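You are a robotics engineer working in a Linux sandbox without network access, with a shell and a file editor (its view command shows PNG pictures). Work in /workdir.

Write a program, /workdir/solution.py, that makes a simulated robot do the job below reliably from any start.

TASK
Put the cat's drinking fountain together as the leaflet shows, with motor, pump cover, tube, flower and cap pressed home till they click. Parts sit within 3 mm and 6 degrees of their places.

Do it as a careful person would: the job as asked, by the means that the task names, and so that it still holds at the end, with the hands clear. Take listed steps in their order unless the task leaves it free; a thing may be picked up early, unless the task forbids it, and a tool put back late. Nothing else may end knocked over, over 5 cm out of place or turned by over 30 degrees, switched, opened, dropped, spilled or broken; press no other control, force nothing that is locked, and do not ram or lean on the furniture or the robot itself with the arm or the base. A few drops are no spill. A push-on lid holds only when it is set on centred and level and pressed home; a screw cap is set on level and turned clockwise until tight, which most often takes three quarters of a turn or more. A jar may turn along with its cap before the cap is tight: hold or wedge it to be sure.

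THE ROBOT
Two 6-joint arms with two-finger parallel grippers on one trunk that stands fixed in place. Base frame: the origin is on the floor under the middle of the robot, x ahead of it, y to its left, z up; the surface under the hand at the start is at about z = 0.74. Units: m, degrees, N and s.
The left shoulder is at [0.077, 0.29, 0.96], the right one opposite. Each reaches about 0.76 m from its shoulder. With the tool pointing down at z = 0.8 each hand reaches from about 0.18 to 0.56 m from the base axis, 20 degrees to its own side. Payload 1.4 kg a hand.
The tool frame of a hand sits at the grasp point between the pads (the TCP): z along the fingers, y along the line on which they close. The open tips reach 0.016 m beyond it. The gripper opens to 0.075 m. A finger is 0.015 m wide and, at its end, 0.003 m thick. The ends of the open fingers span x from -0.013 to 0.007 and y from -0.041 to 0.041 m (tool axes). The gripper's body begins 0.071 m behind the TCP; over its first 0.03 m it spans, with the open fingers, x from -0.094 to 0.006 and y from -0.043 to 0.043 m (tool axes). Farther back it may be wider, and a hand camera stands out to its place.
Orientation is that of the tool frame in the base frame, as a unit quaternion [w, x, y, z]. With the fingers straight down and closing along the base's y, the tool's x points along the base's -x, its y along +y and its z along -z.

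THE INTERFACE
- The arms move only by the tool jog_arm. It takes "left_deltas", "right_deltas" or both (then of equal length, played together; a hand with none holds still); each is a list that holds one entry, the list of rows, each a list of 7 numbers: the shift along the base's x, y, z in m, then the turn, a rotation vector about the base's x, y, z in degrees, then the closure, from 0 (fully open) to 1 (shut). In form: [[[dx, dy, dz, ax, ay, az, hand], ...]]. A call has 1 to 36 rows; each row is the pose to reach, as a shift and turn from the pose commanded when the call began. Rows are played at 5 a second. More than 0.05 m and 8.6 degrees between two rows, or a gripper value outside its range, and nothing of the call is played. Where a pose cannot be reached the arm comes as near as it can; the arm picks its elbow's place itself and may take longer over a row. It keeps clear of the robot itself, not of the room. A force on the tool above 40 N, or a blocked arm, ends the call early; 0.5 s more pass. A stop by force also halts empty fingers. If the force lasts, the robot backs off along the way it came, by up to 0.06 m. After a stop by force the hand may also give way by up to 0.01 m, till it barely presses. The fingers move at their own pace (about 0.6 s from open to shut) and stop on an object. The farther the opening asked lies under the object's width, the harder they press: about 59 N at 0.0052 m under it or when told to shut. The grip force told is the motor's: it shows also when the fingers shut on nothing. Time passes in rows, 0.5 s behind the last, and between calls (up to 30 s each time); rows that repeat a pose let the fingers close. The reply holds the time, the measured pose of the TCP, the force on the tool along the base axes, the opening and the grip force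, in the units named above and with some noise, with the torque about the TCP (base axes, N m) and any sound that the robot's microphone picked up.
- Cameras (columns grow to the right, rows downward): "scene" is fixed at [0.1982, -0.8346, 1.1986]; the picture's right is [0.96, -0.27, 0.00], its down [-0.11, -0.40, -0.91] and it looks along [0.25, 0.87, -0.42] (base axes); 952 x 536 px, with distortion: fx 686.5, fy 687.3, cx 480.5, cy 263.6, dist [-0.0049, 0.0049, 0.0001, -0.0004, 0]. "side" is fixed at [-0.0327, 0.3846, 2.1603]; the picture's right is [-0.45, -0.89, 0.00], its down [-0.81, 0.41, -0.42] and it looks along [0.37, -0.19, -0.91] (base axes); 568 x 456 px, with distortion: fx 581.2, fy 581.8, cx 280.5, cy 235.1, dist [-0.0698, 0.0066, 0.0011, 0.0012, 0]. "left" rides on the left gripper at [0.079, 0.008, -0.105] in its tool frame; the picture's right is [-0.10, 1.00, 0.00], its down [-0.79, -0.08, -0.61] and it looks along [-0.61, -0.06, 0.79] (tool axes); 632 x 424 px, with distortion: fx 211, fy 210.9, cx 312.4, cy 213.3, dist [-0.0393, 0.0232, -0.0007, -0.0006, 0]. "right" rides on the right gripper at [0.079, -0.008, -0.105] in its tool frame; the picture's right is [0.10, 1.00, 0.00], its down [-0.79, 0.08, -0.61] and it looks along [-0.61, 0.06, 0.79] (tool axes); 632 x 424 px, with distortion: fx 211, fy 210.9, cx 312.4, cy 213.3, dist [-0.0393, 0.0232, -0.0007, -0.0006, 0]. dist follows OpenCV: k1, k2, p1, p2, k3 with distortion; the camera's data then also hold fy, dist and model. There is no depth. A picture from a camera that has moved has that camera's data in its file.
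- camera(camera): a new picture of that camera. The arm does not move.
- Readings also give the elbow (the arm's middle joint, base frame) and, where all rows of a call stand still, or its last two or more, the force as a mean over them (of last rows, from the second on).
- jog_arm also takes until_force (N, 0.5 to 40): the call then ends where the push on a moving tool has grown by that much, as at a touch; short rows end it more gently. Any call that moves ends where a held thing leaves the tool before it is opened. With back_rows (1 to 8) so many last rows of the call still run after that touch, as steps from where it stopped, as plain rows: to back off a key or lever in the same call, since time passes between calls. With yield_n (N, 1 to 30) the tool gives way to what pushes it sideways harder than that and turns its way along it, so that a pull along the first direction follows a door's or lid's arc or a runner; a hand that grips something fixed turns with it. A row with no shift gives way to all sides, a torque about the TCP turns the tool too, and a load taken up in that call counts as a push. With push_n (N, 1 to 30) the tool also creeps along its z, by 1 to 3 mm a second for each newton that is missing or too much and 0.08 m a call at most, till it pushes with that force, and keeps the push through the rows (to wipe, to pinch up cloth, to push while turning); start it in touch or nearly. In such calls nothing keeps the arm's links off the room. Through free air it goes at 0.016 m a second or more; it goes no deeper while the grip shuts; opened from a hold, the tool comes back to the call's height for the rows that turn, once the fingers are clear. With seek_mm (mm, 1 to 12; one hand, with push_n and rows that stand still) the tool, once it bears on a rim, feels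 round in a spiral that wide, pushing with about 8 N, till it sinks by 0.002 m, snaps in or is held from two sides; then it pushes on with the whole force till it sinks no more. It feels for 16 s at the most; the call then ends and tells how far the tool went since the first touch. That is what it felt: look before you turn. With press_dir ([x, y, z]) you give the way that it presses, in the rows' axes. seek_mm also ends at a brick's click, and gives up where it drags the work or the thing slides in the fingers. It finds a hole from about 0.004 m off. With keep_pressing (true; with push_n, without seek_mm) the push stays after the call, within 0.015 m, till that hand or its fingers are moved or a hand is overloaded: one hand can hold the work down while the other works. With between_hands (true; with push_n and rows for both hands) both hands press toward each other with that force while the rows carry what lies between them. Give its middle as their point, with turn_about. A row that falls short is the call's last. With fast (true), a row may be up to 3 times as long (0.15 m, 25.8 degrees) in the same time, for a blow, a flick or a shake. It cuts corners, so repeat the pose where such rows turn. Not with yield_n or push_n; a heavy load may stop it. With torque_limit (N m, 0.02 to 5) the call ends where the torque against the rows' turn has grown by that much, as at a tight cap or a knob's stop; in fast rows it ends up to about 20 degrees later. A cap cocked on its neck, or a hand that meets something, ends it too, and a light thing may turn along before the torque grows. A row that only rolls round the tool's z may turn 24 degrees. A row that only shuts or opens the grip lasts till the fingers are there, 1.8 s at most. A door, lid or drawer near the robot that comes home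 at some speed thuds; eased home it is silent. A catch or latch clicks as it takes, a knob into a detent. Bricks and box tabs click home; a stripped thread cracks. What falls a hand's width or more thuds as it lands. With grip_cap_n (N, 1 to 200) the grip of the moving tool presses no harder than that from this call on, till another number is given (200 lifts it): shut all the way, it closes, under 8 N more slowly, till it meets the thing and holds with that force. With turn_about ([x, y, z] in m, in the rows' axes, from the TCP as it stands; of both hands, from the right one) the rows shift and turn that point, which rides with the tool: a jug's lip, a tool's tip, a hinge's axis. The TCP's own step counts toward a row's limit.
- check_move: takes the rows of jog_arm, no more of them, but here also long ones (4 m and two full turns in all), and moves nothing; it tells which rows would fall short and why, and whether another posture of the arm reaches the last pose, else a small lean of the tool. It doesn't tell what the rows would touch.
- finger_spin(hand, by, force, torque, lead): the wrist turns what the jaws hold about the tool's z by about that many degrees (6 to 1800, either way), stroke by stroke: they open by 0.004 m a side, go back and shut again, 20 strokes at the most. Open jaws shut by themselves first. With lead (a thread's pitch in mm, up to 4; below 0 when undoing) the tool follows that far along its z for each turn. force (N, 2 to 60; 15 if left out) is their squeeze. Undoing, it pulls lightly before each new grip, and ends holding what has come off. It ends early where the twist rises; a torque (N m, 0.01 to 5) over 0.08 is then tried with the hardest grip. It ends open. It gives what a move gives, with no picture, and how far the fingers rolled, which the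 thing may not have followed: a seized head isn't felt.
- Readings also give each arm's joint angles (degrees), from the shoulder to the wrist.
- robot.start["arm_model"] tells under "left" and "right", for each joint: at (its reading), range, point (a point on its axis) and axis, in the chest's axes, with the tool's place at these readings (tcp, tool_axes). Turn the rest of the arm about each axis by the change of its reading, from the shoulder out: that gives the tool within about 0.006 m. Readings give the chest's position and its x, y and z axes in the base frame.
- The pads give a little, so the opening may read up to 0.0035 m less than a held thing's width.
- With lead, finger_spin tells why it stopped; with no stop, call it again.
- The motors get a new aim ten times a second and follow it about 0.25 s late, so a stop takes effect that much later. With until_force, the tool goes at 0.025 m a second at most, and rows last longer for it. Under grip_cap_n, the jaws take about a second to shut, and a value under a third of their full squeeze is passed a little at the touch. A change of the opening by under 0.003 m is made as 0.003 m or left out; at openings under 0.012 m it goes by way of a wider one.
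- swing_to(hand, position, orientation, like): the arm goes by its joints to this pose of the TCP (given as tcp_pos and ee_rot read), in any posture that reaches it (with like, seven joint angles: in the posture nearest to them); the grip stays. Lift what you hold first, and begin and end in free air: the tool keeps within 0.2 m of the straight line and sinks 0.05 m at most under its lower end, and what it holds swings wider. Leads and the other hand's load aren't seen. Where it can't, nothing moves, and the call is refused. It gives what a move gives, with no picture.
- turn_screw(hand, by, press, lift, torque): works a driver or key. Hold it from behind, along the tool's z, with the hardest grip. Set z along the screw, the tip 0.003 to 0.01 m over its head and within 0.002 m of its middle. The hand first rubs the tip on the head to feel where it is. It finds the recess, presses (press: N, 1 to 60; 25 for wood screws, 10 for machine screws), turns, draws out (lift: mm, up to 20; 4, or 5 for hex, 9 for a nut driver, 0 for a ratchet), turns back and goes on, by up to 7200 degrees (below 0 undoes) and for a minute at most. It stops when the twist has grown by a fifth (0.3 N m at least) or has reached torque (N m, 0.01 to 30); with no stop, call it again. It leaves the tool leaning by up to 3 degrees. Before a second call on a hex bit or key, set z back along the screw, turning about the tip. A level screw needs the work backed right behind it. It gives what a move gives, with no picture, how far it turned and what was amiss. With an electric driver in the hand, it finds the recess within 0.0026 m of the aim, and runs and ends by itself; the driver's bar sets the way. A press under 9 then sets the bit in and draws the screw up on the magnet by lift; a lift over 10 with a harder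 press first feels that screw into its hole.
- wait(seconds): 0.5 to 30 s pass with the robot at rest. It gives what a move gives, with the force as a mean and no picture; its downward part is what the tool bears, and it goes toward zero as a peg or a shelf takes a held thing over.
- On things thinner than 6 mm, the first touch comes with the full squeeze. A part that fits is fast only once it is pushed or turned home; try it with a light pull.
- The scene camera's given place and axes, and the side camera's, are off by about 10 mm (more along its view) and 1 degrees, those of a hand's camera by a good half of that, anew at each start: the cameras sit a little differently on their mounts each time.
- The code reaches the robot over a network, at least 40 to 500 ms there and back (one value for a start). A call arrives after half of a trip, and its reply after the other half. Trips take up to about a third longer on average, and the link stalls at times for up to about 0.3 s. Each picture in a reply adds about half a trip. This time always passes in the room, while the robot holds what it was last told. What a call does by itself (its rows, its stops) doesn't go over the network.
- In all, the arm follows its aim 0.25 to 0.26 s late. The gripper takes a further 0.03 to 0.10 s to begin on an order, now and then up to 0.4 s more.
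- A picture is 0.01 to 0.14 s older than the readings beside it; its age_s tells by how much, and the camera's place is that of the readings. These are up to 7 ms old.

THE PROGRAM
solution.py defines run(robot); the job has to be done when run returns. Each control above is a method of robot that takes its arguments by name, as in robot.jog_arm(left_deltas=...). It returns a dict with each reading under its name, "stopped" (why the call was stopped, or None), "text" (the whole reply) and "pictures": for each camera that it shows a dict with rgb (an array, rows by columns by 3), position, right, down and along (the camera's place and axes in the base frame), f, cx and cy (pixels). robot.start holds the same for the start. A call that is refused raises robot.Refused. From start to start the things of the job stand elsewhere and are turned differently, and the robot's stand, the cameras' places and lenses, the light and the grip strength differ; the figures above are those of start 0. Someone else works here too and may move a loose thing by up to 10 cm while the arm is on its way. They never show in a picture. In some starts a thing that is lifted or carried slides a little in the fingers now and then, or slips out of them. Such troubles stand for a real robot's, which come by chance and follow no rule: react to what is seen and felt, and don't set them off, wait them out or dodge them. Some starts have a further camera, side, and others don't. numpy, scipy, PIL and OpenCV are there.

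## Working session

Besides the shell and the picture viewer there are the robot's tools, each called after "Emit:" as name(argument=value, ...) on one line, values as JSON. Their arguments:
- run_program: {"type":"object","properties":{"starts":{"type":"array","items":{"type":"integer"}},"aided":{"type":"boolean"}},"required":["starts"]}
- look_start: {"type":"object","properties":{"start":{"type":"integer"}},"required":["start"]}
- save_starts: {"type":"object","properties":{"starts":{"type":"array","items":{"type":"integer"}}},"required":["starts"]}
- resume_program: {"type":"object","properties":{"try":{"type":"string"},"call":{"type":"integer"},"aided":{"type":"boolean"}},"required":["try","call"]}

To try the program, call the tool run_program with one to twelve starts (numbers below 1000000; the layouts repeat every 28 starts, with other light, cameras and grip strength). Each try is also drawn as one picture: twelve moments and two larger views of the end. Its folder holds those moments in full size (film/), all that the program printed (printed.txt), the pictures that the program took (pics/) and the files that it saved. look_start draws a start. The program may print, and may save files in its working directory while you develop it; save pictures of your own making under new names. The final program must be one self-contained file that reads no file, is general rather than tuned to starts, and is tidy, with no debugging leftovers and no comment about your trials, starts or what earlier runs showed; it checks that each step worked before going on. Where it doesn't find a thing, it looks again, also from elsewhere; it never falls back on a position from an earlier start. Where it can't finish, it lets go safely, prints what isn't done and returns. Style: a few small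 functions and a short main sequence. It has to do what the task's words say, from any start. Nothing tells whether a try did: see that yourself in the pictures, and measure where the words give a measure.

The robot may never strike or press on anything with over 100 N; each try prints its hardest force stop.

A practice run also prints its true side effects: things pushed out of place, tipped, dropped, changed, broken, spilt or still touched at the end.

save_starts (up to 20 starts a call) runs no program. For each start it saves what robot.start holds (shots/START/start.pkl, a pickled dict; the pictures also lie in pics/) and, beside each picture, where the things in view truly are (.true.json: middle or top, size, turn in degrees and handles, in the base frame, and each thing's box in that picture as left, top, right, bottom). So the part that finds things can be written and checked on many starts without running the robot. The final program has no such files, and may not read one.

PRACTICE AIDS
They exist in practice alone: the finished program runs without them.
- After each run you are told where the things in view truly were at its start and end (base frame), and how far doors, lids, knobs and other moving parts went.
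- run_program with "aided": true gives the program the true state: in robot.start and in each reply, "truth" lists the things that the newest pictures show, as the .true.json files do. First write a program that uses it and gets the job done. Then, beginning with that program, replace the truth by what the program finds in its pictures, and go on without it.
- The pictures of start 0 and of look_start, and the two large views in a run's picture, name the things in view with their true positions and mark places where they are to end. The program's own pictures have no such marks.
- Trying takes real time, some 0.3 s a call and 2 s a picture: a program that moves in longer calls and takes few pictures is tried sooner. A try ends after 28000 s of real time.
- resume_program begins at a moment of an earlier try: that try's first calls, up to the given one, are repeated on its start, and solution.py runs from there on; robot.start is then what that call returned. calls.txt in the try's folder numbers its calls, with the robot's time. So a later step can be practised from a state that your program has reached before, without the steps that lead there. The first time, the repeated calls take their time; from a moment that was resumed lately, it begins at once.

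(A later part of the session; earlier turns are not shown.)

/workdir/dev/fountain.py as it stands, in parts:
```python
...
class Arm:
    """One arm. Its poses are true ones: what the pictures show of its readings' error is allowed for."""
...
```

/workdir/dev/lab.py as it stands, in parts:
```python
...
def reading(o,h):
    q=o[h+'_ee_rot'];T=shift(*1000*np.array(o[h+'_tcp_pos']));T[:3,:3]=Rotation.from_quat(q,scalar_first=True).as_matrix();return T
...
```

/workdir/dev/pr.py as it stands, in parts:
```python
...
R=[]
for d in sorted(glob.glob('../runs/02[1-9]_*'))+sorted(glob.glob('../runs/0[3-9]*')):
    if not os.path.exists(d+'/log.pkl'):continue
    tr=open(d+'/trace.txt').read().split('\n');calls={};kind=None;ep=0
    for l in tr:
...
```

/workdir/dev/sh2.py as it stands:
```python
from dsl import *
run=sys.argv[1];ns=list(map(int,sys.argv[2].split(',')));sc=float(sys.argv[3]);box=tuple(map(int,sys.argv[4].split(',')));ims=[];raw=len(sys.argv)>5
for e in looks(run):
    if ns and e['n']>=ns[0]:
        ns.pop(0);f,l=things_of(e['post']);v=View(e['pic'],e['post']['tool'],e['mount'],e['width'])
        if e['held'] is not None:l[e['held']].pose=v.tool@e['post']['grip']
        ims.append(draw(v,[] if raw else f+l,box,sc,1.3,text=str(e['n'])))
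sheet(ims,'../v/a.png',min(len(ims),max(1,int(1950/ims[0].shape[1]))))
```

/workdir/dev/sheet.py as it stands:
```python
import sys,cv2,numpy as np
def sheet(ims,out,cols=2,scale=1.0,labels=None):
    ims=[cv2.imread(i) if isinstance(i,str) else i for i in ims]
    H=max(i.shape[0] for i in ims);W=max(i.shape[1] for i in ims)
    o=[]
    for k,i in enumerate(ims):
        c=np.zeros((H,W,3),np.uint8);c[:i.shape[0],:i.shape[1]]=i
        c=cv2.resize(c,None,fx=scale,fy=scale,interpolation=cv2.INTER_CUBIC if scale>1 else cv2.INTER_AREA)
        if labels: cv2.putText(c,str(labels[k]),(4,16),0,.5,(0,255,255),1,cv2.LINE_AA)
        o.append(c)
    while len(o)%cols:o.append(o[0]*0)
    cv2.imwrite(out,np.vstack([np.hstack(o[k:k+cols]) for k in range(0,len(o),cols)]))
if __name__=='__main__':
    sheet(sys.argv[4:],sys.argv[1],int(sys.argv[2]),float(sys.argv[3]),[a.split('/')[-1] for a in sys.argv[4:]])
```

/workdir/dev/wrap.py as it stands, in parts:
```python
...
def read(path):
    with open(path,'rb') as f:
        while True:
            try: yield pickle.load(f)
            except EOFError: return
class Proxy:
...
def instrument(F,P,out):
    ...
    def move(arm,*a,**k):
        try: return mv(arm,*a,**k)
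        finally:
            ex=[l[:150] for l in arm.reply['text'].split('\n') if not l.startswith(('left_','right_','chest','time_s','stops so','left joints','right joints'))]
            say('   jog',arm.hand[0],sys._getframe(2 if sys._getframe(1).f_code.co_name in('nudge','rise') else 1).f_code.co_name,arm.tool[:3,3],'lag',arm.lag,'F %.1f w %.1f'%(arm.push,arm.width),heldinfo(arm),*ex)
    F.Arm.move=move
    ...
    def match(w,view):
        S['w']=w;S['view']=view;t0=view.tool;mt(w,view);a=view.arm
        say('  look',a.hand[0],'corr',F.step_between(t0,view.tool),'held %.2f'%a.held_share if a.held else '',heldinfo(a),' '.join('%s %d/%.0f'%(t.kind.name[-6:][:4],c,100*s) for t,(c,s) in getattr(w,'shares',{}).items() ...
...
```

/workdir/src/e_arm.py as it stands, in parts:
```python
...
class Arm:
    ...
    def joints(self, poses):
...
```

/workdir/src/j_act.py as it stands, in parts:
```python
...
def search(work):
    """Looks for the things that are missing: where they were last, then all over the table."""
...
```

Emit:
run_program(starts=[21,44,55,49], aided=true)

```text
start 21: the program ran to its end; ended at 1750 s after 998 calls; force stops 0; side effects: none; picture: runs/027_start21/film.png
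truly, at the start (base frame, m): fountain basin middle [0.661, -0.005, 0.775], turned 100.0 degrees; pump rotor middle [0.503, 0.297, 0.754], turned -49.0 degrees; pump sleeve middle [0.676, 0.146, 0.756], turned -61.0 degrees; level float middle [0.561, -0.437, 0.749], turned -7.0 degrees; mineral cartridge middle [0.55, -0.166, 0.761], turned 103.0 degrees; filter holder middle [0.659, 0.283, 0.753], turned 95.0 degrees; carbon filter middle [0.501, -0.07, 0.748], turned 51.0 degrees; carbon filter middle [0.683, -0.185, 0.748], turned 13.0 degrees; carbon filter middle [0.482, 0.021, 0.748], turned 42.0 degrees; carbon filter middle [0.482, 0.091, 0.748], turned -168.0 degrees; drinking dish middle [0.727, -0.372, 0.757], turned -69.0 degrees; pump motor middle [0.458, 0.37, 0.755], turned -91.0 degrees; pump cover middle [0.533, 0.454, 0.757], turned 130.0 degrees; riser tube middle [0.475, 0.189, 0.752], turned 80.0 degrees; flower spout middle [0.556, -0.298, 0.753], turned 144.0 degrees; bubbler cap middle [0.456, -0.332, 0.748], turned -5.0 degrees
truly, at the end (base frame, m): fountain basin middle [0.52, -0.057, 0.775], turned 97.0 degrees; pump rotor middle [0.52, -0.057, 0.775], turned -84.0 degrees; pump sleeve middle [0.519, -0.056, 0.771], turned -68.0 degrees; level float middle [0.526, -0.107, 0.757], turned 97.0 degrees; mineral cartridge middle [0.515, -0.007, 0.769], turned -8.0 degrees; filter holder middle [0.521, -0.056, 0.813], turned 97.0 degrees; carbon filter middle [0.479, -0.023, 0.811], turned -30.0 degrees; carbon filter middle [0.562, -0.089, 0.811], turned 47.0 degrees; carbon filter middle [0.487, -0.099, 0.811], turned 29.0 degrees; carbon filter middle [0.553, -0.014, 0.811], turned -177.0 degrees; drinking dish middle [0.521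, -0.056, 0.83], turned 8.0 degrees; pump motor middle [0.52, -0.057, 0.763], turned -144.0 degrees; pump cover middle [0.52, -0.057, 0.789], turned 77.0 degrees; riser tube middle [0.52, -0.057, 0.832], turned -144.0 degrees; flower spout middle [0.52, -0.057, 0.871], turned 143.0 degrees; bubbler cap middle [0.52, -0.057, 0.884], turned 16.0 degrees
Trying again: the right hand met something
The fountain is put together.
calls 998 real 1392 cpu 74

start 44: the program ran to its end; ended at 1623 s after 966 calls; force stops 0; side effects: none; picture: runs/027_start44/film.png
truly, at the start (base frame, m): fountain basin middle [0.59, 0.026, 0.775], turned -125.0 degrees; pump rotor middle [0.486, 0.529, 0.754], turned 142.0 degrees; pump sleeve middle [0.456, 0.285, 0.756], turned 170.0 degrees; level float middle [0.645, 0.2, 0.749], turned -141.0 degrees; mineral cartridge middle [0.475, -0.174, 0.761], turned 175.0 degrees; filter holder middle [0.606, 0.383, 0.753], turned 96.0 degrees; carbon filter middle [0.436, -0.088, 0.748], turned -175.0 degrees; carbon filter middle [0.542, -0.202, 0.748], turned 99.0 degrees; carbon filter middle [0.628, -0.149, 0.748], turned -35.0 degrees; carbon filter middle [0.573, 0.247, 0.748], turned 85.0 degrees; drinking dish middle [0.717, -0.303, 0.757], turned 64.0 degrees; pump motor middle [0.455, 0.392, 0.755], turned -28.0 degrees; pump cover middle [0.434, 0.009, 0.757], turned -126.0 degrees; riser tube middle [0.41, 0.123, 0.752], turned -107.0 degrees; flower spout middle [0.485, 0.201, 0.753], turned 162.0 degrees; bubbler cap middle [0.464, -0.263, 0.748], turned 48.0 degrees
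truly, at the end (base frame, m): fountain basin middle [0.489, 0.044, 0.775], turned -126.0 degrees; pump rotor middle [0.49, 0.044, 0.775], turned 84.0 degrees; pump sleeve middle [0.489, 0.043, 0.771], turned 165.0 degrees; level float middle [0.518, 0.085, 0.757], turned -98.0 degrees; mineral cartridge middle [0.461, 0.004, 0.769], turned -146.0 degrees; filter holder middle [0.49, 0.044, 0.813], turned 54.0 degrees; carbon filter middle [0.544, 0.053, 0.811], turned 179.0 degrees; carbon filter middle [0.437, 0.036, 0.811], turned 93.0 degrees; carbon filter middle [0.499, -0.009, 0.811], turned -41.0 degrees; carbon filter middle [0.481, 0.097, 0.811], turned 4.0 degrees; drinking dish middle [0.489, 0.044, 0.831], turned 144.0 degrees; pump motor middle [0.489, 0.044, 0.763], turned -80.0 degrees; pump cover middle [0.489, 0.044, 0.789], turned -148.0 degrees; riser tube middle [0.489, 0.044, 0.832], turned -45.0 degrees; flower spout middle [0.489, 0.044, 0.871], turned 159.0 degrees; bubbler cap middle [0.489, 0.044, 0.884], turned 87.0 degrees
Trying again: the right hand met something
Trying again: the right arm was stopped
The fountain is put together.
calls 966 real 1285 cpu 80

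start 55: the program ran to its end; ended at 1599 s after 1071 calls; force stops 0; side effects: none; picture: runs/027_start55/film.png
truly, at the start (base frame, m): fountain basin middle [0.5, 0.199, 0.775], turned 89.0 degrees; pump rotor middle [0.446, 0.426, 0.754], turned 98.0 degrees; pump sleeve middle [0.438, 0.341, 0.756], turned 74.0 degrees; level float middle [0.447, -0.265, 0.749], turned -93.0 degrees; mineral cartridge middle [0.48, -0.058, 0.761], turned 158.0 degrees; filter holder middle [0.566, 0.482, 0.753], turned 173.0 degrees; carbon filter middle [0.366, -0.269, 0.748], turned 108.0 degrees; carbon filter middle [0.412, -0.1, 0.748], turned -75.0 degrees; carbon filter middle [0.53, 0.071, 0.748], turned -104.0 degrees; carbon filter middle [0.36, 0.253, 0.748], turned -128.0 degrees; drinking dish middle [0.562, -0.182, 0.757], turned -86.0 degrees; pump motor middle [0.374, 0.182, 0.755], turned 161.0 degrees; pump cover middle [0.449, 0.064, 0.757], turned 140.0 degrees; riser tube middle [0.421, 0.519, 0.752], turned 123.0 degrees; flower spout middle [0.404, -0.184, 0.753], turned -50.0 degrees; bubbler cap middle [0.383, 0.061, 0.748], turned 57.0 degrees
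truly, at the end (base frame, m): fountain basin middle [0.5, 0.199, 0.775], turned 89.0 degrees; pump rotor middle [0.5, 0.199, 0.775], turned 60.0 degrees; pump sleeve middle [0.5, 0.199, 0.771], turned -1.0 degrees; level float middle [0.499, 0.149, 0.757], turned 84.0 degrees; mineral cartridge middle [0.502, 0.249, 0.769], turned 110.0 degrees; filter holder middle [0.499, 0.2, 0.813], turned 89.0 degrees; carbon filter middle [0.536, 0.161, 0.811], turned 152.0 degrees; carbon filter middle [0.538, 0.237, 0.811], turned -31.0 degrees; carbon filter middle [0.46, 0.162, 0.811], turned 59.0 degrees; carbon filter middle [0.462, 0.238, 0.811], turned -176.0 degrees; drinking dish middle [0.499, 0.2, 0.831], turned -90.0 degrees; pump motor middle [0.5, 0.199, 0.763], turned -170.0 degrees; pump cover middle [0.5, 0.199, 0.789], turned 154.0 degrees; riser tube middle [0.5, 0.199, 0.832], turned 74.0 degrees; flower spout middle [0.5, 0.199, 0.871], turned -15.0 degrees; bubbler cap middle [0.5, 0.199, 0.884], turned 86.0 degrees
Trying again: the left arm was stopped
Trying again: the left hand met something
Trying again: the left arm was stopped
The fountain is put together.
calls 1071 real 1265 cpu 84

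start 49: the program ran to its end; ended at 1787 s after 1107 calls; force stops 0; side effects: none; picture: runs/027_start49/film.png
truly, at the start (base frame, m): fountain basin middle [0.661, -0.005, 0.775], turned 100.0 degrees; pump rotor middle [0.503, 0.297, 0.754], turned -49.0 degrees; pump sleeve middle [0.676, 0.146, 0.756], turned -61.0 degrees; level float middle [0.561, -0.437, 0.749], turned -7.0 degrees; mineral cartridge middle [0.55, -0.166, 0.761], turned 103.0 degrees; filter holder middle [0.659, 0.283, 0.753], turned 95.0 degrees; carbon filter middle [0.501, -0.07, 0.748], turned 51.0 degrees; carbon filter middle [0.683, -0.185, 0.748], turned 13.0 degrees; carbon filter middle [0.482, 0.021, 0.748], turned 42.0 degrees; carbon filter middle [0.482, 0.091, 0.748], turned -168.0 degrees; drinking dish middle [0.727, -0.372, 0.757], turned -69.0 degrees; pump motor middle [0.458, 0.37, 0.755], turned -91.0 degrees; pump cover middle [0.533, 0.454, 0.757], turned 130.0 degrees; riser tube middle [0.475, 0.189, 0.752], turned 80.0 degrees; flower spout middle [0.556, -0.298, 0.753], turned 144.0 degrees; bubbler cap middle [0.456, -0.332, 0.748], turned -5.0 degrees
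truly, at the end (base frame, m): fountain basin middle [0.523, 0.001, 0.775], turned 95.0 degrees; pump rotor middle [0.523, 0.001, 0.775], turned -85.0 degrees; pump sleeve middle [0.523, 0.0, 0.771], turned -99.0 degrees; level float middle [0.528, -0.049, 0.757], turned 104.0 degrees; mineral cartridge middle [0.52, 0.05, 0.769], turned 61.0 degrees; filter holder middle [0.524, 0.001, 0.813], turned 95.0 degrees; carbon filter middle [0.489, -0.041, 0.811], turned 71.0 degrees; carbon filter middle [0.566, -0.032, 0.811], turned 47.0 degrees; carbon filter middle [0.559, 0.043, 0.811], turned 32.0 degrees; carbon filter middle [0.484, 0.035, 0.811], turned -177.0 degrees; drinking dish middle [0.524, 0.001, 0.83], turned 6.0 degrees; pump motor middle [0.523, 0.001, 0.763], turned -146.0 degrees; pump cover middle [0.523, 0.001, 0.789], turned 75.0 degrees; riser tube middle [0.523, 0.001, 0.832], turned 80.0 degrees; flower spout middle [0.523, 0.001, 0.871], turned 170.0 degrees; bubbler cap middle [0.523, 0.001, 0.884], turned 30.0 degrees
Trying again: something has been moved
The fountain is put together.
calls 1107 real 1507 cpu 77
```

```bash
cd /workdir/dev; sed -i 's/runs\/02\[1-9\]_/runs\/02[7-9]_/' pr.py; python pr.py; python pr2.py flower cap tube 'pump cover*' 'motor*' | cut -c1-170; grep -h "TROUBLE\|pop" ../runs/027*/trace.txt | sed 's/\[.*\]//' | cut -c1-160; ls ../runs/027_start21/film; cat > lf.py <<'E'
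# first and last film frames, side by side with their difference
import sys,glob,cv2,numpy as np
rows=[]
for d in sorted(sum((glob.glob('../runs/%s*'%a) for a in sys.argv[1:]),[])):
    fs=sorted(glob.glob(d+'/film/*'));print(d,[f.split('/')[-1] for f in (fs[0],fs[-1])],cv2.imread(fs[0]).shape)
E
python lf.py 027
```

```text
0
#873 TROUBLE Blocked the right hand met something
#37 TROUBLE Blocked the right hand met something
#724 TROUBLE Trouble the right arm was stopped
#775 TROUBLE Moved something has been moved
#38 TROUBLE Trouble the left arm was stopped
#277 TROUBLE Blocked the left hand met something
#867 TROUBLE Trouble the left arm was stopped
00_0s.png
01_49s.png
02_139s.png
03_202s.png
04_290s.png
05_405s.png
06_625s.png
07_870s.png
08_1077s.png
09_1258s.png
10_1550s.png
11_1750s.png
../runs/027_start21 ['00_0s.png', '11_1750s.png'] (400, 640, 3)
../runs/027_start44 ['00_0s.png', '11_1623s.png'] (400, 640, 3)
../runs/027_start49 ['00_0s.png', '11_1787s.png'] (400, 640, 3)
../runs/027_start55 ['00_0s.png', '11_1599s.png'] (400, 640, 3)
```

View /workdir/runs/027_start21/film.png

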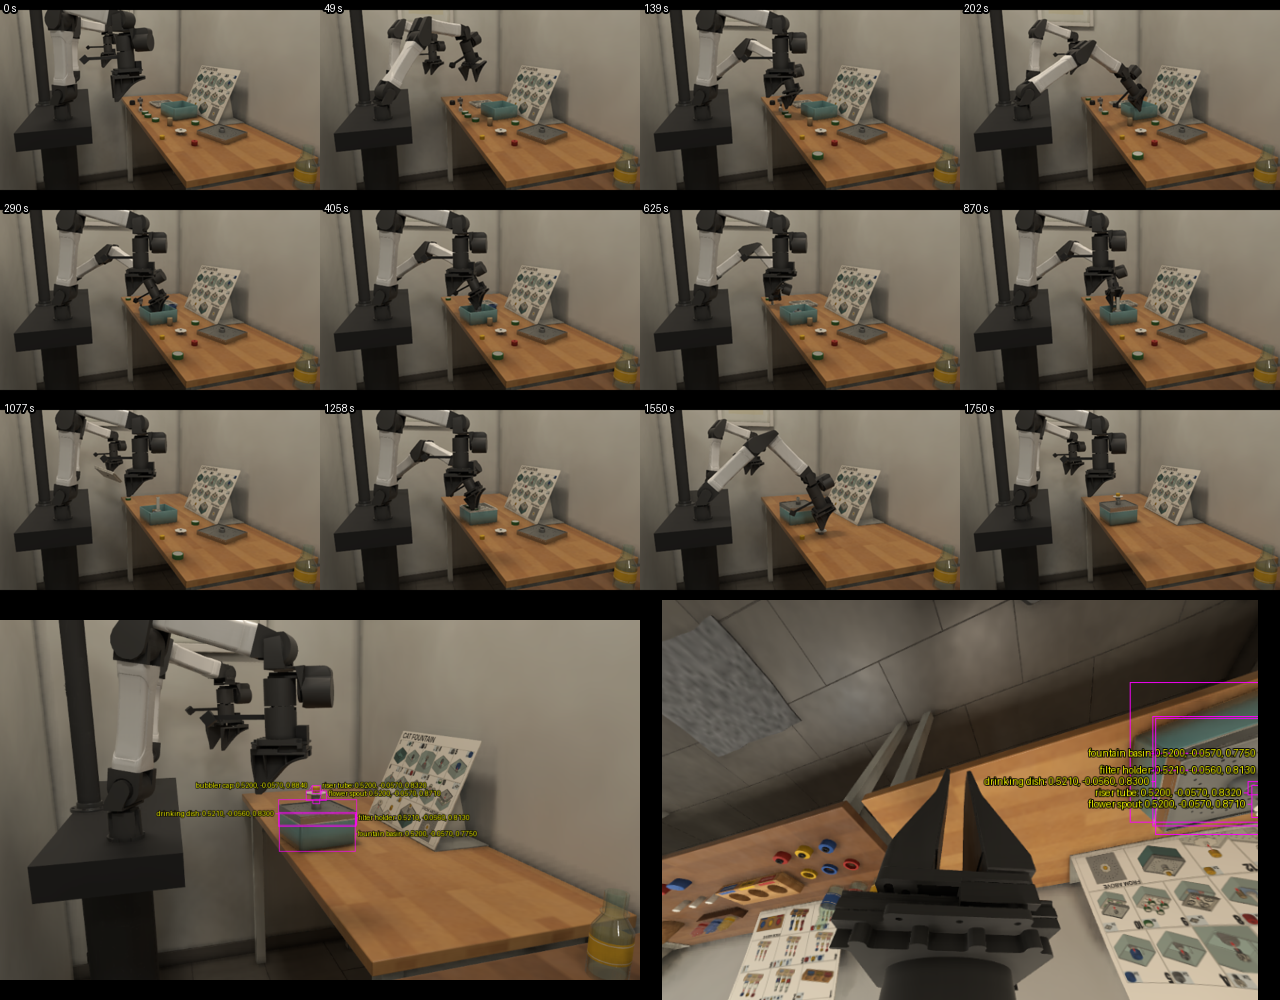

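```bash
cd /workdir/dev; sed -i "s/in('nudge','rise') else 1/in('nudge','rise','bear') else 1/" wrap.py; python - <<'E'
s=open('pr.py').read()
s=s.replace("        m=re.match(r'#(\\d+) +jog (.) (press|bear_down) +","        m=re.match(r'#\\d+ ([A-Z_]+) ',l+' ')\n        if m:on=m.group(1)=='PRESS'\n        m=on and re.match(r'#(\\d+) +jog (.) (press|bear) +").replace("kind=None;ep=0","kind=None;ep=0;on=0")
open('pr.py','w').write(s)
E
python pr.py; python pr2.py flower cap tube 'pump cover*' 'motor*' | cut -c1-170; cat > lf.py <<'E'
# first and last film frames with their difference
import sys,glob,cv2,numpy as np
rows=[]
for d in sorted(sum((glob.glob('../runs/%s*'%a) for a in sys.argv[1:]),[])):
    fs=sorted(glob.glob(d+'/film/*'));a,b=cv2.imread(fs[0]),cv2.imread(fs[-1])
    g=lambda x:cv2.GaussianBlur(np.float32(x),(0,0),1)
    diff=np.uint8(np.clip(3*abs(g(a)-g(b)*a.mean()/b.mean()).max(2),0,255))
    im=b.copy();im[...,2]=np.maximum(im[...,2]//2,diff);im[...,:2]//=2;im=np.uint8(np.clip(im*1.3,0,255))
    im=cv2.resize(im[20:380],(426,240),interpolation=cv2.INTER_AREA);cv2.putText(im,d[8:],(4,14),0,.5,(255,255,255));rows.append(im)
rows+=[rows[0]*0]*(-len(rows)%3)
cv2.imwrite('../v/a.png',np.vstack([np.hstack(rows[i:i+3]) for i in range(0,len(rows),3)]))
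E
python lf.py 026 027
```

```text
192
27_21         95 moto l r579 l29 s -1   0.5/ 0.2t94i -0.8/ 0.5t94i -2.5/ 0.1t94i snap@19
27_21        181 pump l r578 l28 s -1   1.4/-0.1t94i  0.0/-0.2t94i  0.3/ 0.2t94i -3.2/-0.4t94i snap@21
27_21        374 tube r r517 l17 s -2  -2.9/ 0.3t1i -2.5/-0.5t3i -2.2/-0.5    snap@16
27_21        902 flow r r517 l23 s -2  -1.6/-0.0    -1.4/ 0.0    -0.3/ 0.1    snap@18
27_21        977 cap  r r517 l23 s -2   1.3/-0.1    snap@11
27_44        115 moto l r500 l12 s -2   1.5/ 0.1t94o  0.4/ 0.3t94o -1.6/ 0.3t94o -3.3/ 0.8t94o snap@21
27_44        209 pump l r498 l11 s  2  -2.3/-0.4t94o -3.2/-0.1t94o  0.4/-0.2t94o -1.5/-0.9t94o snap@22
27_44        368 tube l r499 l12 s  2  -0.6/ 0.5t1i  0.1/ 0.8    snap@11
27_44        856 flow l r499 l17 s -3  -0.8/-0.1    -1.1/ 0.2     0.5/-0.1    snap@16
27_44        942 cap  l r498 l17 s -2   1.7/ 0.0     0.9/ 0.0    snap@12
27_49        113 moto l r549 l19 s -3   0.1/-0.0t94i  1.2/ 0.2t94i -2.2/-0.1t94i -0.8/-0.1t94i snap@20
27_49        228 pump l r548 l23 s -3   1.1/ 0.3t94i -1.5/ 0.2t94i -1.9/-0.1t94i snap@16
27_49        464 tube l r548 l24 s -4  -0.4/ 0.4    -2.8/ 0.0    snap@15
27_49       1028 flow l r548 l29 s -4  -1.5/-0.2    -2.3/-0.2    -0.0/ 0.1    snap@16
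27_49       1082 cap  l r547 l29 s -4  -0.6/-0.2     1.2/ 0.1    snap@12
27_55         93 moto l r452 l13 s -0   1.1/ 0.2t94i  0.2/ 0.5t94i -3.8/ 0.4t94i -1.1/ 0.3t94i snap@23
27_55        170 pump l r452 l12 s -6   1.8/ 0.0t94i -2.4/-0.2t94i -1.7/ 0.0t94i -3.7/-0.8t94i snap@20
27_55        332 tube l r451 l12 s  5  -0.7/-0.1t1i  0.1/ 0.2t1i  1.0/-0.1t3i snap@18
27_55        956 flow l r452 l13 s  0   2.9/ 0.0     1.9/-0.1    snap@14
27_55       1047 cap  l r451 l14 s  1   0.6/-0.1     1.5/ 0.0    -0.0/-0.2    -0.1/-0.2    -0.9/ 0.0    snap@24
```

View /workdir/v/a.png

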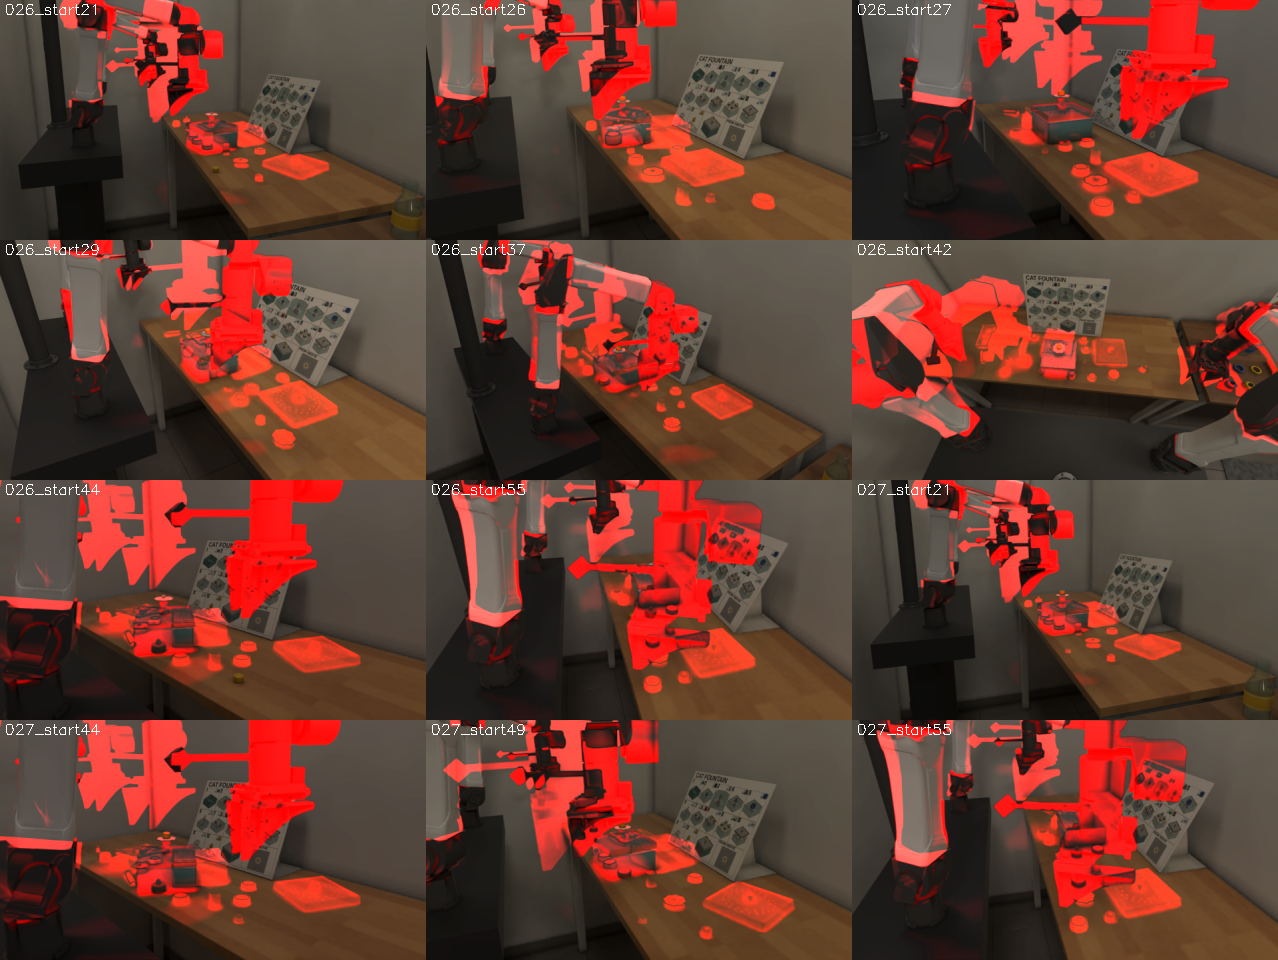

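```bash
cd /workdir/dev; ./q 027_start21 864 874 130; echo; ./q 027_start44 720 726 230; echo; ./q 027_start55 35 39 230; echo;  ./q 027_start55 268 278 130; echo; ./q 027_start55 864 869 230
```

```text
#864 r set_fingers [552.6 -299.8 811.7] L[-0.1 0.4 0.] F 0.3 w 26.9 
#865 @r [-0. 0.5 2.9 0. 0. 0.2] basi 107/78
#866 r steer [552.8 -298.4 803.4] L[-0.5 -0. -1.1] F 0.8 w 26.9 
#867 @r [-0.1 -0.4 0. 0. 0.1 0.] basi 97/82
#868 r steer [553.8 -298.2 777.6] L[-1.8 -0.4 -1.5] F 2.6 w 26.9 
#869 r steer [554.3 -298.9 777.7] L[-3.6 -0.1 -2.] F 1.6 w 26.9 
#870 r steer [554.1 -298.4 777.4] L[-5.2 -0.4 -2.2] F 4.0 w 26.9 
#871 r steer [554. -297.9 777.6] L[-6.7 -1.1 -2.6] F 2.7 w 26.9 
#872 r steer [553.9 -298.7 777.6] L[-8.1 -1. -2.9] F 3.0 w 26.9 
#873 r relax [556.4 -297.9 777.3] L[-2.5 -0.8 -2.8] F 4.1 w 27.0 
#873 TROUBLE Blocked the right hand met something
#873 NEXT_MOVE flower[557.2 -299.1 753.5] None
#873 plan right lean 25 r 493 joints [-1. 50. 81. 28. 80. -25.] to [0. 0. 117.6] True
#873 PICK right flower[557.2 -299.1 753.5] [-4.5 -1.2 37.]
#874 r travel [552.7 -300.4 809.7] L[-2.3 -1.3 -0.5] F 0.1 w 26.9 

#720 @r [0.1 0.3 -0.1 0.1 -0.1 0.] 
#721 r set_fingers [710.2 -303.7 776.4] L[-2.3 1. -2.4] F 1.3 w 26.9 
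#722 r pick [704.5 -303.3 788.8] L[3.2 0.6 5.4] F -2.8 w 26.9 e[-1.1 1.5 -2.6] f13.0/8 t1.5/2
#723 @r [0. 0. 0. 0. 0. 0.] h0.89 e[0.1 1.5 -1.7] f12.1/8 t2.0/2 
#723 PUT_DOWN right [568. -528. 740.]
#724 r travel [600.5 -413.1 838.5] L[0. 0. 0.] F 0.0 w 0.0 e[3.3 53.4 -62.6] f62.0/0 t0.7/0 stopped in row 18 (right hand): the hthing left the tool; the commanded pose is now the measured one
#724 TROUBLE Trouble the right arm was stopped
#724 LET_GO right
#725 r let_go [600.6 -413.1 838.5] L[-0.1 0. -0.1] F -0.3 w 0.0 e[3.2 53.4 -62.7] f62.1/0 t0.7/0
#725 LOSE dish [606.7 -414.6 819.6] true off [3.3 53.6 -62.6]
#725 RELEASE right 16.0
#726 r set_fingers [600.4 -413.2 838.7] L[0.1 0.1 -0.2] F -0.6 w 16.1 e[3.4 53.5 -62.8] f62.2/0 t0.7/0

#35 l set_fingers [367.9 183.7 768.4] L[-0.1 0.5 -1.] F 2.0 w 38.2 
#36 l pick [368.3 184.8 784.9] L[-0.5 -0.6 2.5] F -2.1 w 38.2 e[0.7 -2.1 0.] f15.8/16 t0.3/0
#37 @l [-0.8 -0.5 -0.6 0. -0.1 -0.] h0.70 e[2.1 -2.4 -0.6] f16.4/16 t0.7/0 basi 61/79
#37 INSERT left [0. 0. 8.]
#37 ENTER left [0. -0. 8.]
#38 l travel [379.2 217.5 861.6] L[0. 0. 0.] F 0.1 w 0.0 e[4. 2.5 -88.9] f93.6/-8 t0.7/90 stopped in row 13 (left hand): the hthing left the tool; the commanded pose is now the measured one
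#38 TROUBLE Trouble the left arm was stopped
#38 LET_GO left
#39 l let_go [379.4 217.8 861.6] L[-0.2 -0.3 0.] F -0.1 w 0.0 e[3.8 2.2 -88.9] f93.6/-8 t0.7/90
#39 LOSE motor [382. 216. 848.6] true off [4. 1. -88.6]
#39 RELEASE left 16.0

#268 l release [497. 203.5 812.2] L[0.6 -1.4 0.4] F -0.9 w 65.6 
#269 @l [0. 0.9 -0.4 -0.1 -0.1 -0.1] basi 579/74
#269 seated sleeve off [-1. 1. -0.1] ([0.755, 0.787], 0, -2.0) 89.0 check 155/0.87 0.3 [0.3 -0. -0.6 0.1 -0.3 -0.] due 0
#269 NEXT_MOVE tube[423. 516.3 751.5] None
#269 plan left lean -95 r 426 joints [-35. 43. 97. 36. 89. 96.] to [493.9 368. 754.3] False
#269 PICK left tube[423. 516.3 751.5] [-11. 0. 54.6]
#271 l travel [435.4 502.2 811.8] L[-0.1 0. -0.5] F -0.3 w 65.6 
#272 l set_fingers [435.9 502.1 811.6] L[-0.5 0.2 0.1] F 0.0 w 34.3 
#273 follow tube [423. 516.3 751.5] -> [423. 516.3 751.5] False true off [-2. 2.7 0.5]
#273 @l [-0.4 -1.3 0.9 -0.4 -0.6 -0.1] 
#274 l steer [434.6 505. 788.] L[-0.3 -1.3 -1.5] F 0.8 w 34.3 
#275 follow tube [423. 516.3 751.5] -> [418.7 522.7 751.6] True true off [2.3 -3.7 0.4]
#275 @l [0.4 -0.4 0.3 -0.4 -0.5 -0.] 
#276 l steer [430.2 510.3 785.7] L[-19.2 24.7 0.3] F -1.4 w 34.3 left hand out of reach, approached as far as the arm can: row 4 (
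#277 l relax [433.2 505.3 785.4] L[-2.4 4.1 0.9] F -0.5 w 34.3 left hand out of reach, approached as far as the arm can: row 2 (ro
#277 TROUBLE Blocked the left hand met something
#277 NEXT_MOVE tube[418.7 522.7 751.6] None
#277 plan left lean -55 r 423 joints [-46. 50. 86. 50. 53. -107.] to [344. 340. 740.] False
#277 PICK left tube[418.7 522.7 751.6] [-9. 0. 64.1]

#864 l set_fingers [426.1 -51.6 778.2] L[-1.9 -0.7 -0.7] F 0.6 w 27.4 
#865 l pick [425.1 -50.8 793.7] L[-0.9 -1.4 4.] F -2.7 w 27.4 e[-3.8 0.8 -2.5] f16.8/13 t0.1/1
#866 @l [-0.2 -0.5 -0.6 0.1 0. -0.] h0.76 e[-2.5 0.1 -0.1] f14.4/13 t0.4/1 basi 30/100
#866 INSERT left [0. 0. 72.7]
#866 ENTER left [0. 0. 72.7]
#866 COME_TO_WATCH right [493.7 201.9 851.4]
#867 l travel [425.6 -51.3 838.2] L[0. 0. 0.] F -0.3 w 8.8 e[-5.2 1.1 -60.2] f59.5/0 t0.4/0 stopped in row 5 (left hand): the hthing left the tool; the commanded pose is now the measured one
#867 TROUBLE Trouble the left arm was stopped
#867 LET_GO left
#868 l let_go [425.1 -51. 837.7] L[0.5 -0.3 0.5] F 0.1 w 0.0 e[-4.7 0.8 -59.7] f59.0/0 t0.4/0
#868 LOSE dish [427.4 -51.8 816.5] true off [-0.4 -1.2 -59.5]
#868 RELEASE left 16.0
#869 l set_fingers [426. -51.4 838.6] L[-0.4 0.1 -0.5] F -0.1 w 16.0 e[-5.6 1.3 -60.7] f60.0/0 t0.5/0
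```

```bash
cd /workdir/dev; cat > sl.py <<'E'
import re,glob,numpy as np
for f in sorted(glob.glob('../runs/0*/trace.txt')):
    L=open(f).read().split('\n');n=0
    for i,l in enumerate(L):
        m=re.search(r'#(\d+) PICK +\w+ ([a-z ]+)\[([^]]*)\]',l)
        if m:pk=m;n+=1
        if 'left the tool' in l or 'has slipped' in l:
            p=re.search(r'jog . (\w+) +\[([^]]*)\]',l);ft=re.search(r'foot (\S+) tilt (\S+)',l);row=re.search(r'in row (\d+)',l)
            a=np.array(pk.group(3).split(),float)
            print(f[8:-10],'pick no',n,pk.group(2),'calls after',int(l[1:].split()[0])-int(pk.group(1)),p and p.group(1),'moved',p and (np.array(p.group(2).split(),float)-a).round(),ft and ft.groups(),row and row.group(1))
E
python sl.py; ls ../runs/*/trace.txt | wc -l
```

```text
019_start1 pick no 13 filter holder calls after 12 travel moved [-4.  1. 70.] ('57.5/0', '0.1/0') 4
026_start55 pick no 7 cartridge calls after 9 pick moved [-3.  2. 46.] ('19.0/0', '0.3/0') 5
027_start44 pick no 18 dish calls after 15 travel moved [-115. -109.   81.] ('62.0/0', '0.7/0') 18
027_start55 pick no 1 motor calls after 12 travel moved [  8.  33. 107.] ('93.6/-8', '0.7/90') 13
027_start55 pick no 21 dish calls after 16 travel moved [-3.  1. 81.] ('59.5/0', '0.4/0') 5
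50
```

```bash
cd /workdir; cat src/d_find.py src/g_clear.py
```

```text
# ---------------------------------------------------------------- finding parts by colour

# Warmth, tint and brightness (logarithms, against the table's wood): from, to.
COLOURS = {
    'wood': ((-.1, .09), (-.035, .035), (-.8, .4)),
    'teal': ((-.7, -.36), (-.18, -.02), (-.9, .5)),
    'blue': ((-1.1, -.46), (.07, .3), (-1.3, .2)),
    'red': ((-.02, .6), (.2, .8), (-1.6, 0)),
    'yellow': ((.1, .8), (-.7, -.18), (-.6, .7)),
    'green': ((-.4, .03), (-.7, -.09), (-1.1, .3)),
    'beige': ((-.23, -.12), (-.03, .02), (-.1, .6)),
    'white': ((-.42, -.22), (0, .09), (.05, 1)),
    'grey': ((-.44, -.27), (.02, .1), (-.42, .22)),
    'pale': ((-.42, -.2), (0, .09), (-.5, 1)),
    'black': ((-.46, -.15), (-.01, .11), (-1.8, -.45))}
CELL = 4.0
GRID = np.stack(np.meshgrid(np.arange(120, 930, CELL), np.arange(-780, 780, CELL), [TABLE], indexing='ij'), -1)[:, :, 0]

Sighting = namedtuple('Sighting', 'thing view quality')


def shades(view):
    """The picture in warmth, tint and brightness against the table's wood."""
    red, green, blue = np.log(cv2.GaussianBlur(view.rgb, (0, 0), .7) + 8).transpose(2, 0, 1)
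    image = np.dstack([(red - blue) / 2, (red + blue) / 2 - green, green])
    points = GRID[::3, 45:-45:3].reshape(-1, 3)
    values = sample(image, view.project(points)[None])[0]
    wood = view.shows(points) & (values[:, 0] > .26) & (values[:, 2] > 3.9)
    return image - np.median(values[wood], 0) if wood.any() else image


def likeness(image, colour):
    excess = [np.maximum(low - channel, channel - high) / soft
              for channel, (low, high), soft in zip(cv2.split(image), COLOURS[colour], (.05, .03, .2))]
    return np.clip(1 - np.maximum.reduce(excess), 0, 1)


def plan_view(view, image, level):
    """The image laid out over the grid at a level, and where it is seen well."""
    points = (GRID + [0, 0, level - TABLE]).astype(np.float32)
    near = norm(points - view.eye, axis=-1) < 580
    pixels = np.zeros(near.shape + (2,), np.float32)
    pixels[near] = view.project(points[near])
    return sample(image, pixels), sample(view.clear, pixels, cv2.INTER_NEAREST)


def bare_wood(view, image):
    values, seen = plan_view(view, image, TABLE)
    return likeness(values, 'wood') * seen


def stencils(kind, pose, level):
    """Averaging masks for a level cut through a resting part: its face, a band round that, the table round it."""
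    count = int((1.42 * kind.radius + kind.height / 2 + 12) / CELL)
    steps = CELL * np.arange(-count, count + 1)
    points = apply(inv(pose), np.stack(np.meshgrid(steps, steps, [level], indexing='ij'), -1)[:, :, 0])
    face = kind.solids[0]
    away = outside(face, points)
    hole = (spread(face, points) < face.inner) & (pose[2, 2] > .6) & (not face.square)
    return [np.float32(mask / mask.sum()) for mask in ((away < 0) & ~hole, (away >= 0) & (away < 4), (away > 4) & (away < 12))]


def candidates(view, image, wood, kind, lying):
    """Poses where the picture has a patch of the part's colour, shape and size on the wood, best first."""
    face, rest = kind.solids[0], resting(kind, lying)
    level = Thing(kind, rest).middle[2] if lying else TABLE + face.high - (6 if kind is ROTOR else 1.5)
    values, seen = plan_view(view, image, level)
    colour, green = (likeness(values, name) * seen for name in (face.colour, 'green'))
    if kind is BASIN:
        colour *= likeness(plan_view(view, image, TABLE + 2)[0], face.colour)
    poses = turn('z', np.arange(0, 180, 12) if lying else np.arange(0, 90, 7.5) if kind.square else [0]) @ rest
    masks = [stencils(kind, pose, level) for pose in poses]
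    scores = np.array([cv2.filter2D(colour, -1, inside - around, borderType=cv2.BORDER_CONSTANT)
                       for inside, _, around in masks])
    best, found = scores.max(0), []
    for i, j in np.argwhere((best > .25) & (best == cv2.dilate(best, np.ones((9, 9))))):
        k = scores[:, i, j].argmax()
        _, band, around = masks[k]
        score = best[i, j] * min(1, (cv2.getRectSubPix(wood, around.shape, (float(j), float(i))) * around).sum() / .4)
        if kind is FILTER:
            score *= min(1, (cv2.getRectSubPix(green, band.shape, (float(j), float(i))) * band).sum() / .25)
        if score > .25:
            found.append((shift(*GRID[i, j, :2]) @ poses[k], score))
    return sorted(found, key=lambda entry: -entry[1])[:1 + len(kind.seats)]


def on_table(thing, doubt, lift=.2, tilt=.1, spin=4):
    """A thing's freedom where it rests on the table."""
    return Body([thing], shift(*thing.middle), (doubt, doubt, lift, tilt, tilt, spin))


def sightings(view, sought):
    """All places where the picture may show the sought parts (kind, lying), each fitted and rated."""
    image, found = shades(view), []
    wood = bare_wood(view, image)
    for kind, lying in sought:
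        for pose, score in candidates(view, image, wood, kind, lying):
            middle = Thing(kind, pose).middle
            for angle in (0, 180) if lying else kind.turns:
                thing = Thing(kind, shift(*middle) @ turn('z', angle) @ shift(*-middle) @ pose)
                for _ in range(2 * kind.square):
                    fit(view, [on_table(thing, 8, 1.4, 1, 8)], [thing])
                match = fit(view, [on_table(thing, 6 if lying else 3, 5, 2, 8)], [thing], search=False)[thing]
                if match.count > 15:
                    found.append(Sighting(thing, view, score * match.share ** 2))
    return found



# ---------------------------------------------------------------- keeping clear

FINE = CELL / 2
BENCH = 172, 430, 892      # how far forward, sideways and up the robot keeps its hands off its own stand
FINGER_BACK = np.r_[FINGER_INNER, [(-60, 2, -34), (-80, 2, -46), (-96, 2, -54)]]


def along_line(corners, spacing):
    corners = np.array(corners, float)
    return np.concatenate([np.linspace(a, b, int(norm(b - a) / spacing) + 1, endpoint=False)
                           for a, b in zip(corners, corners[1:])] + [corners[-1:]])


def lattice(xs, ys, zs):
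    return np.stack(np.meshgrid(xs, ys, zs), -1).reshape(-1, 3)


@cache
def hand_points(opening):
    """Points all over the gripper, its camera and the camera's line of sight (tool axes)."""
    finger = np.concatenate([along_line(line, 9) for line in (FINGER_OUTER, FINGER_BACK, FINGER_BACK + [0, 4, 0],
                                                              [(6, 0, 10), (6, 0, -66)])])
    palm = lattice(np.linspace(-94, 6, 7), np.linspace(-46, 46, 6), [-66])
    wrist = np.r_[lattice([-78, -10], [-30, 30], [-110, -160, -200, -240]), lattice([-140, -110], [-35, 0, 35], [-135, -195])]
    camera = unit(lattice([-1, 0, 1], [-1, 0, 1], [0, 1])) * [22, 30, 22] + [88, 0, -120]
    lines = [along_line([(-10, 0, -113), (70, 0, -113)], 12), along_line([(16, 0, -35), (79, 0, -105)], 9)]
    return np.concatenate(both_fingers(finger, opening) + [palm, wrist, camera] + lines)


@cache
def skin_points(kind, spacing):
    """Points all over a part's outside."""
    pieces = []
    for solid in kind.solids:
        across, up = (np.linspace(low, high, int((high - low) / spacing) + 2)
                      for low, high in ((-solid.outer, solid.outer), (solid.low, solid.high)))
        points = lattice(across, across, up)
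        out = spread(solid._replace(x=0, y=0), points)
        points[:, :2] *= (np.clip(out, solid.inner, solid.outer) / (out + 1e-9))[:, None]
        skin = (out > solid.outer - spacing) | (out >= solid.inner - spacing) & np.isin(points[:, 2], up[[0, -1]])
        pieces.append(points[skin] + [solid.x, solid.y, 0])
    return np.concatenate(pieces)


def cells_of(points):
    index = np.floor((points[..., :2] - GRID[0, 0, :2]) / FINE + 1).astype(int)
    return np.clip(index[..., 0], 0, 2 * len(GRID) - 1), np.clip(index[..., 1], 0, 2 * len(GRID[0]) - 1)


def disc(radius):
    return cv2.getStructuringElement(cv2.MORPH_ELLIPSE, (2 * round(radius / FINE) + 1,) * 2)


def height_map(things):
    heights = np.zeros((2 * len(GRID), 2 * len(GRID[0])), np.float32)
    for thing in things:
        points = apply(thing.pose, skin_points(thing.kind, 1.4))
        np.maximum.at(heights, cells_of(points), np.float32(points[:, 2] - TABLE))
    return heights


def table_map(views, things):
    """Where the table is: the bare wood that the views show, and the things that stand on it."""
    wood = np.max([bare_wood(view, shades(view)) for view in views], 0)
    wood = np.kron(cv2.blur(wood, (3, 3)), np.ones((2, 2))) > .6
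    table = cv2.morphologyEx(np.uint8(wood | (cv2.dilate(height_map(things), disc(8)) > 0)), cv2.MORPH_CLOSE, disc(22))
    patches, _ = ndimage.label(ndimage.binary_fill_holes(cv2.morphologyEx(table, cv2.MORPH_OPEN, disc(14))))
    return patches == np.bincount(patches[patches > 0], minlength=2).argmax()


def room_map(table):
    """The heights of what may stand round the table: all behind and beside it is taken for a wall."""
    before = np.cumsum(table[::-1], 0)[::-1] > 0
    return np.float32(np.clip(8 * (FINE * ndimage.distance_transform_edt(~before) - 6), 0, 600))


def over_bench(points, margin):
    """How far points have to rise to be clear of the robot's stand."""
    near = (points[..., 0] < BENCH[0] + margin) & (abs(points[..., 1]) < BENCH[1] + margin)
    return near * (BENCH[2] + margin - points[..., 2])


class Ground:
    """The heights over the table of what a hand has to keep clear of."""

    def __init__(self, things, room):
        heights, self.room, self.near_room = height_map(things), room, cv2.dilate(room, disc(30))
        self.grown = cache(lambda margin: cv2.dilate(heights, disc(margin)))

    def crowding(self, points):
        """A cost for each set of points: the higher, the nearer they come to something."""
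        cells, above = cells_of(points), points[..., 2] - TABLE
        limits = ((self.grown(2), 1, 25), (self.grown(6), 2, 1), (self.grown(12), 3, .3), (self.room, -9, 2))
        cost = sum(weight * np.sqrt((heights[cells] + spare > above).sum(-1)) for heights, spare, weight in limits)
        return np.where(over_bench(points, 0).max(-1) > 0, np.inf, cost)

    def intrusion(self, points):
        """How deep each set of points comes into what may stand round the table, or near it."""
        return (self.near_room[cells_of(points)] + TABLE - points[..., 2]).max(-1).clip(0)

    def lift(self, points):
        """How far each set of points has to rise to pass well over everything."""
        needed = np.maximum(self.grown(24)[cells_of(points)] + 20, 55)
        return np.maximum(needed + TABLE - points[..., 2], over_bench(points, 5)).max(-1).clip(0)
```

```bash
cd /workdir/dev; python - <<'E'
from lab import *
import wrap
for n,(name,kw,o) in enumerate(wrap.read('../runs/027_start55/log.pkl')):
    if n==0:print([(j.get('range')) for j in o['arm_model']['left']['joints']] if 'joints' in o['arm_model']['left'] else str(o['arm_model']['left'])[:900])
    if n in(274,276,277):
        print(n,o['left_joint angles'],Arm(types.SimpleNamespace(start={}),'left').joints(reading(o,'left')),len(kw['left_deltas'][0]),np.array(kw['left_deltas'][0][-1])*[1000,1000,1000,1,1,1,1],[l for l in o['text'].split('\n') if 'reach' in l])
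    if n in(273,275):print([(u['centre'],u['yaw'],u['tilt']) for u in o['truth'] if 'tube' in u['name']])
    if n>277:break
E
python mkds.py 027_start55 >/dev/null; python sh2.py 027_start55 273,275 1.5 110,60,530,400
```

```text
{'at': [27.42, 10.59, 0.0, 81.8, 86.95, 89.76, 27.31], 'range': [[-148.0, 173.0], [-88.0, 118.0], [0.0, 0.0], [2.0, 175.0], [-88.0, 88.0], [2.0, 178.0], [-118.0, 118.0]], 'point': [[0.06, 0.3, -0.0409], [0.0777, 0.2908, 0.0], [0.0777, 0.2908, 0.0], [0.1208, 0.2684, 0.2595], [0.3403, 0.1545, 0.3092], [0.3761, 0.136, 0.2357], [0.3414, 0.1538, 0.2]], 'axis': [[0.0, 0.0, -1.0], [0.4606, 0.8876, 0.0], [0.0, 0.0, 0.0], [0.4606, 0.8876, 0.0], [0.4606, 0.8876, 0.0], [0.8876, -0.4605, 0.0116], [-0.0084, 0.009, 0.9999]], 'slides': [False, False, False, False, False, False, False], 'tcp': [0.2985, 0.1527, 0.0686], 'tool_axes': [[-1.0, 0.002, -0.0084], [0.002, 1.0, -0.009], [0.0084, -0.009, -0.9999]]}
[([0.421, 0.519, 0.752], 123.0, 94)]
274 [-35.6, 40.3, 0.0, 94.9, 40.7, 89.2, 96.3] [-35.6  40.2  95.   40.6  89.1  96.2] 5 [ -0.6   3.  -26.2   0.2   0.3   0.    0.5] []
[([0.421, 0.519, 0.752], 123.0, 94)]
276 [-35.9, 37.4, 0.0, 100.7, 37.4, 89.3, 117.4] [-35.9  37.4 100.8  37.3  89.3 117.4] 22 [-23.6  31.6   0.5  -7.7  -6.1 135.6   0.5] ['left hand out of reach, approached as far as the arm can: row 4 (row 4: joint 6 at its end (1 is at the shoulder); short by 0.001 m and 5.0 degrees)']
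277 [-35.1, 37.3, 0.0, 100.9, 37.4, 89.3, 118.0] [-35.1  37.4 100.8  37.4  89.3 118.1] 6 [ 19.9 -25.7   0.3  -0.2  -0.2  -0.    0.5] ['left hand out of reach, approached as far as the arm can: row 2 (row 2: joint 6 at its end (1 is at the shoulder); short by 0.01 m and 1.0 degrees)']
```

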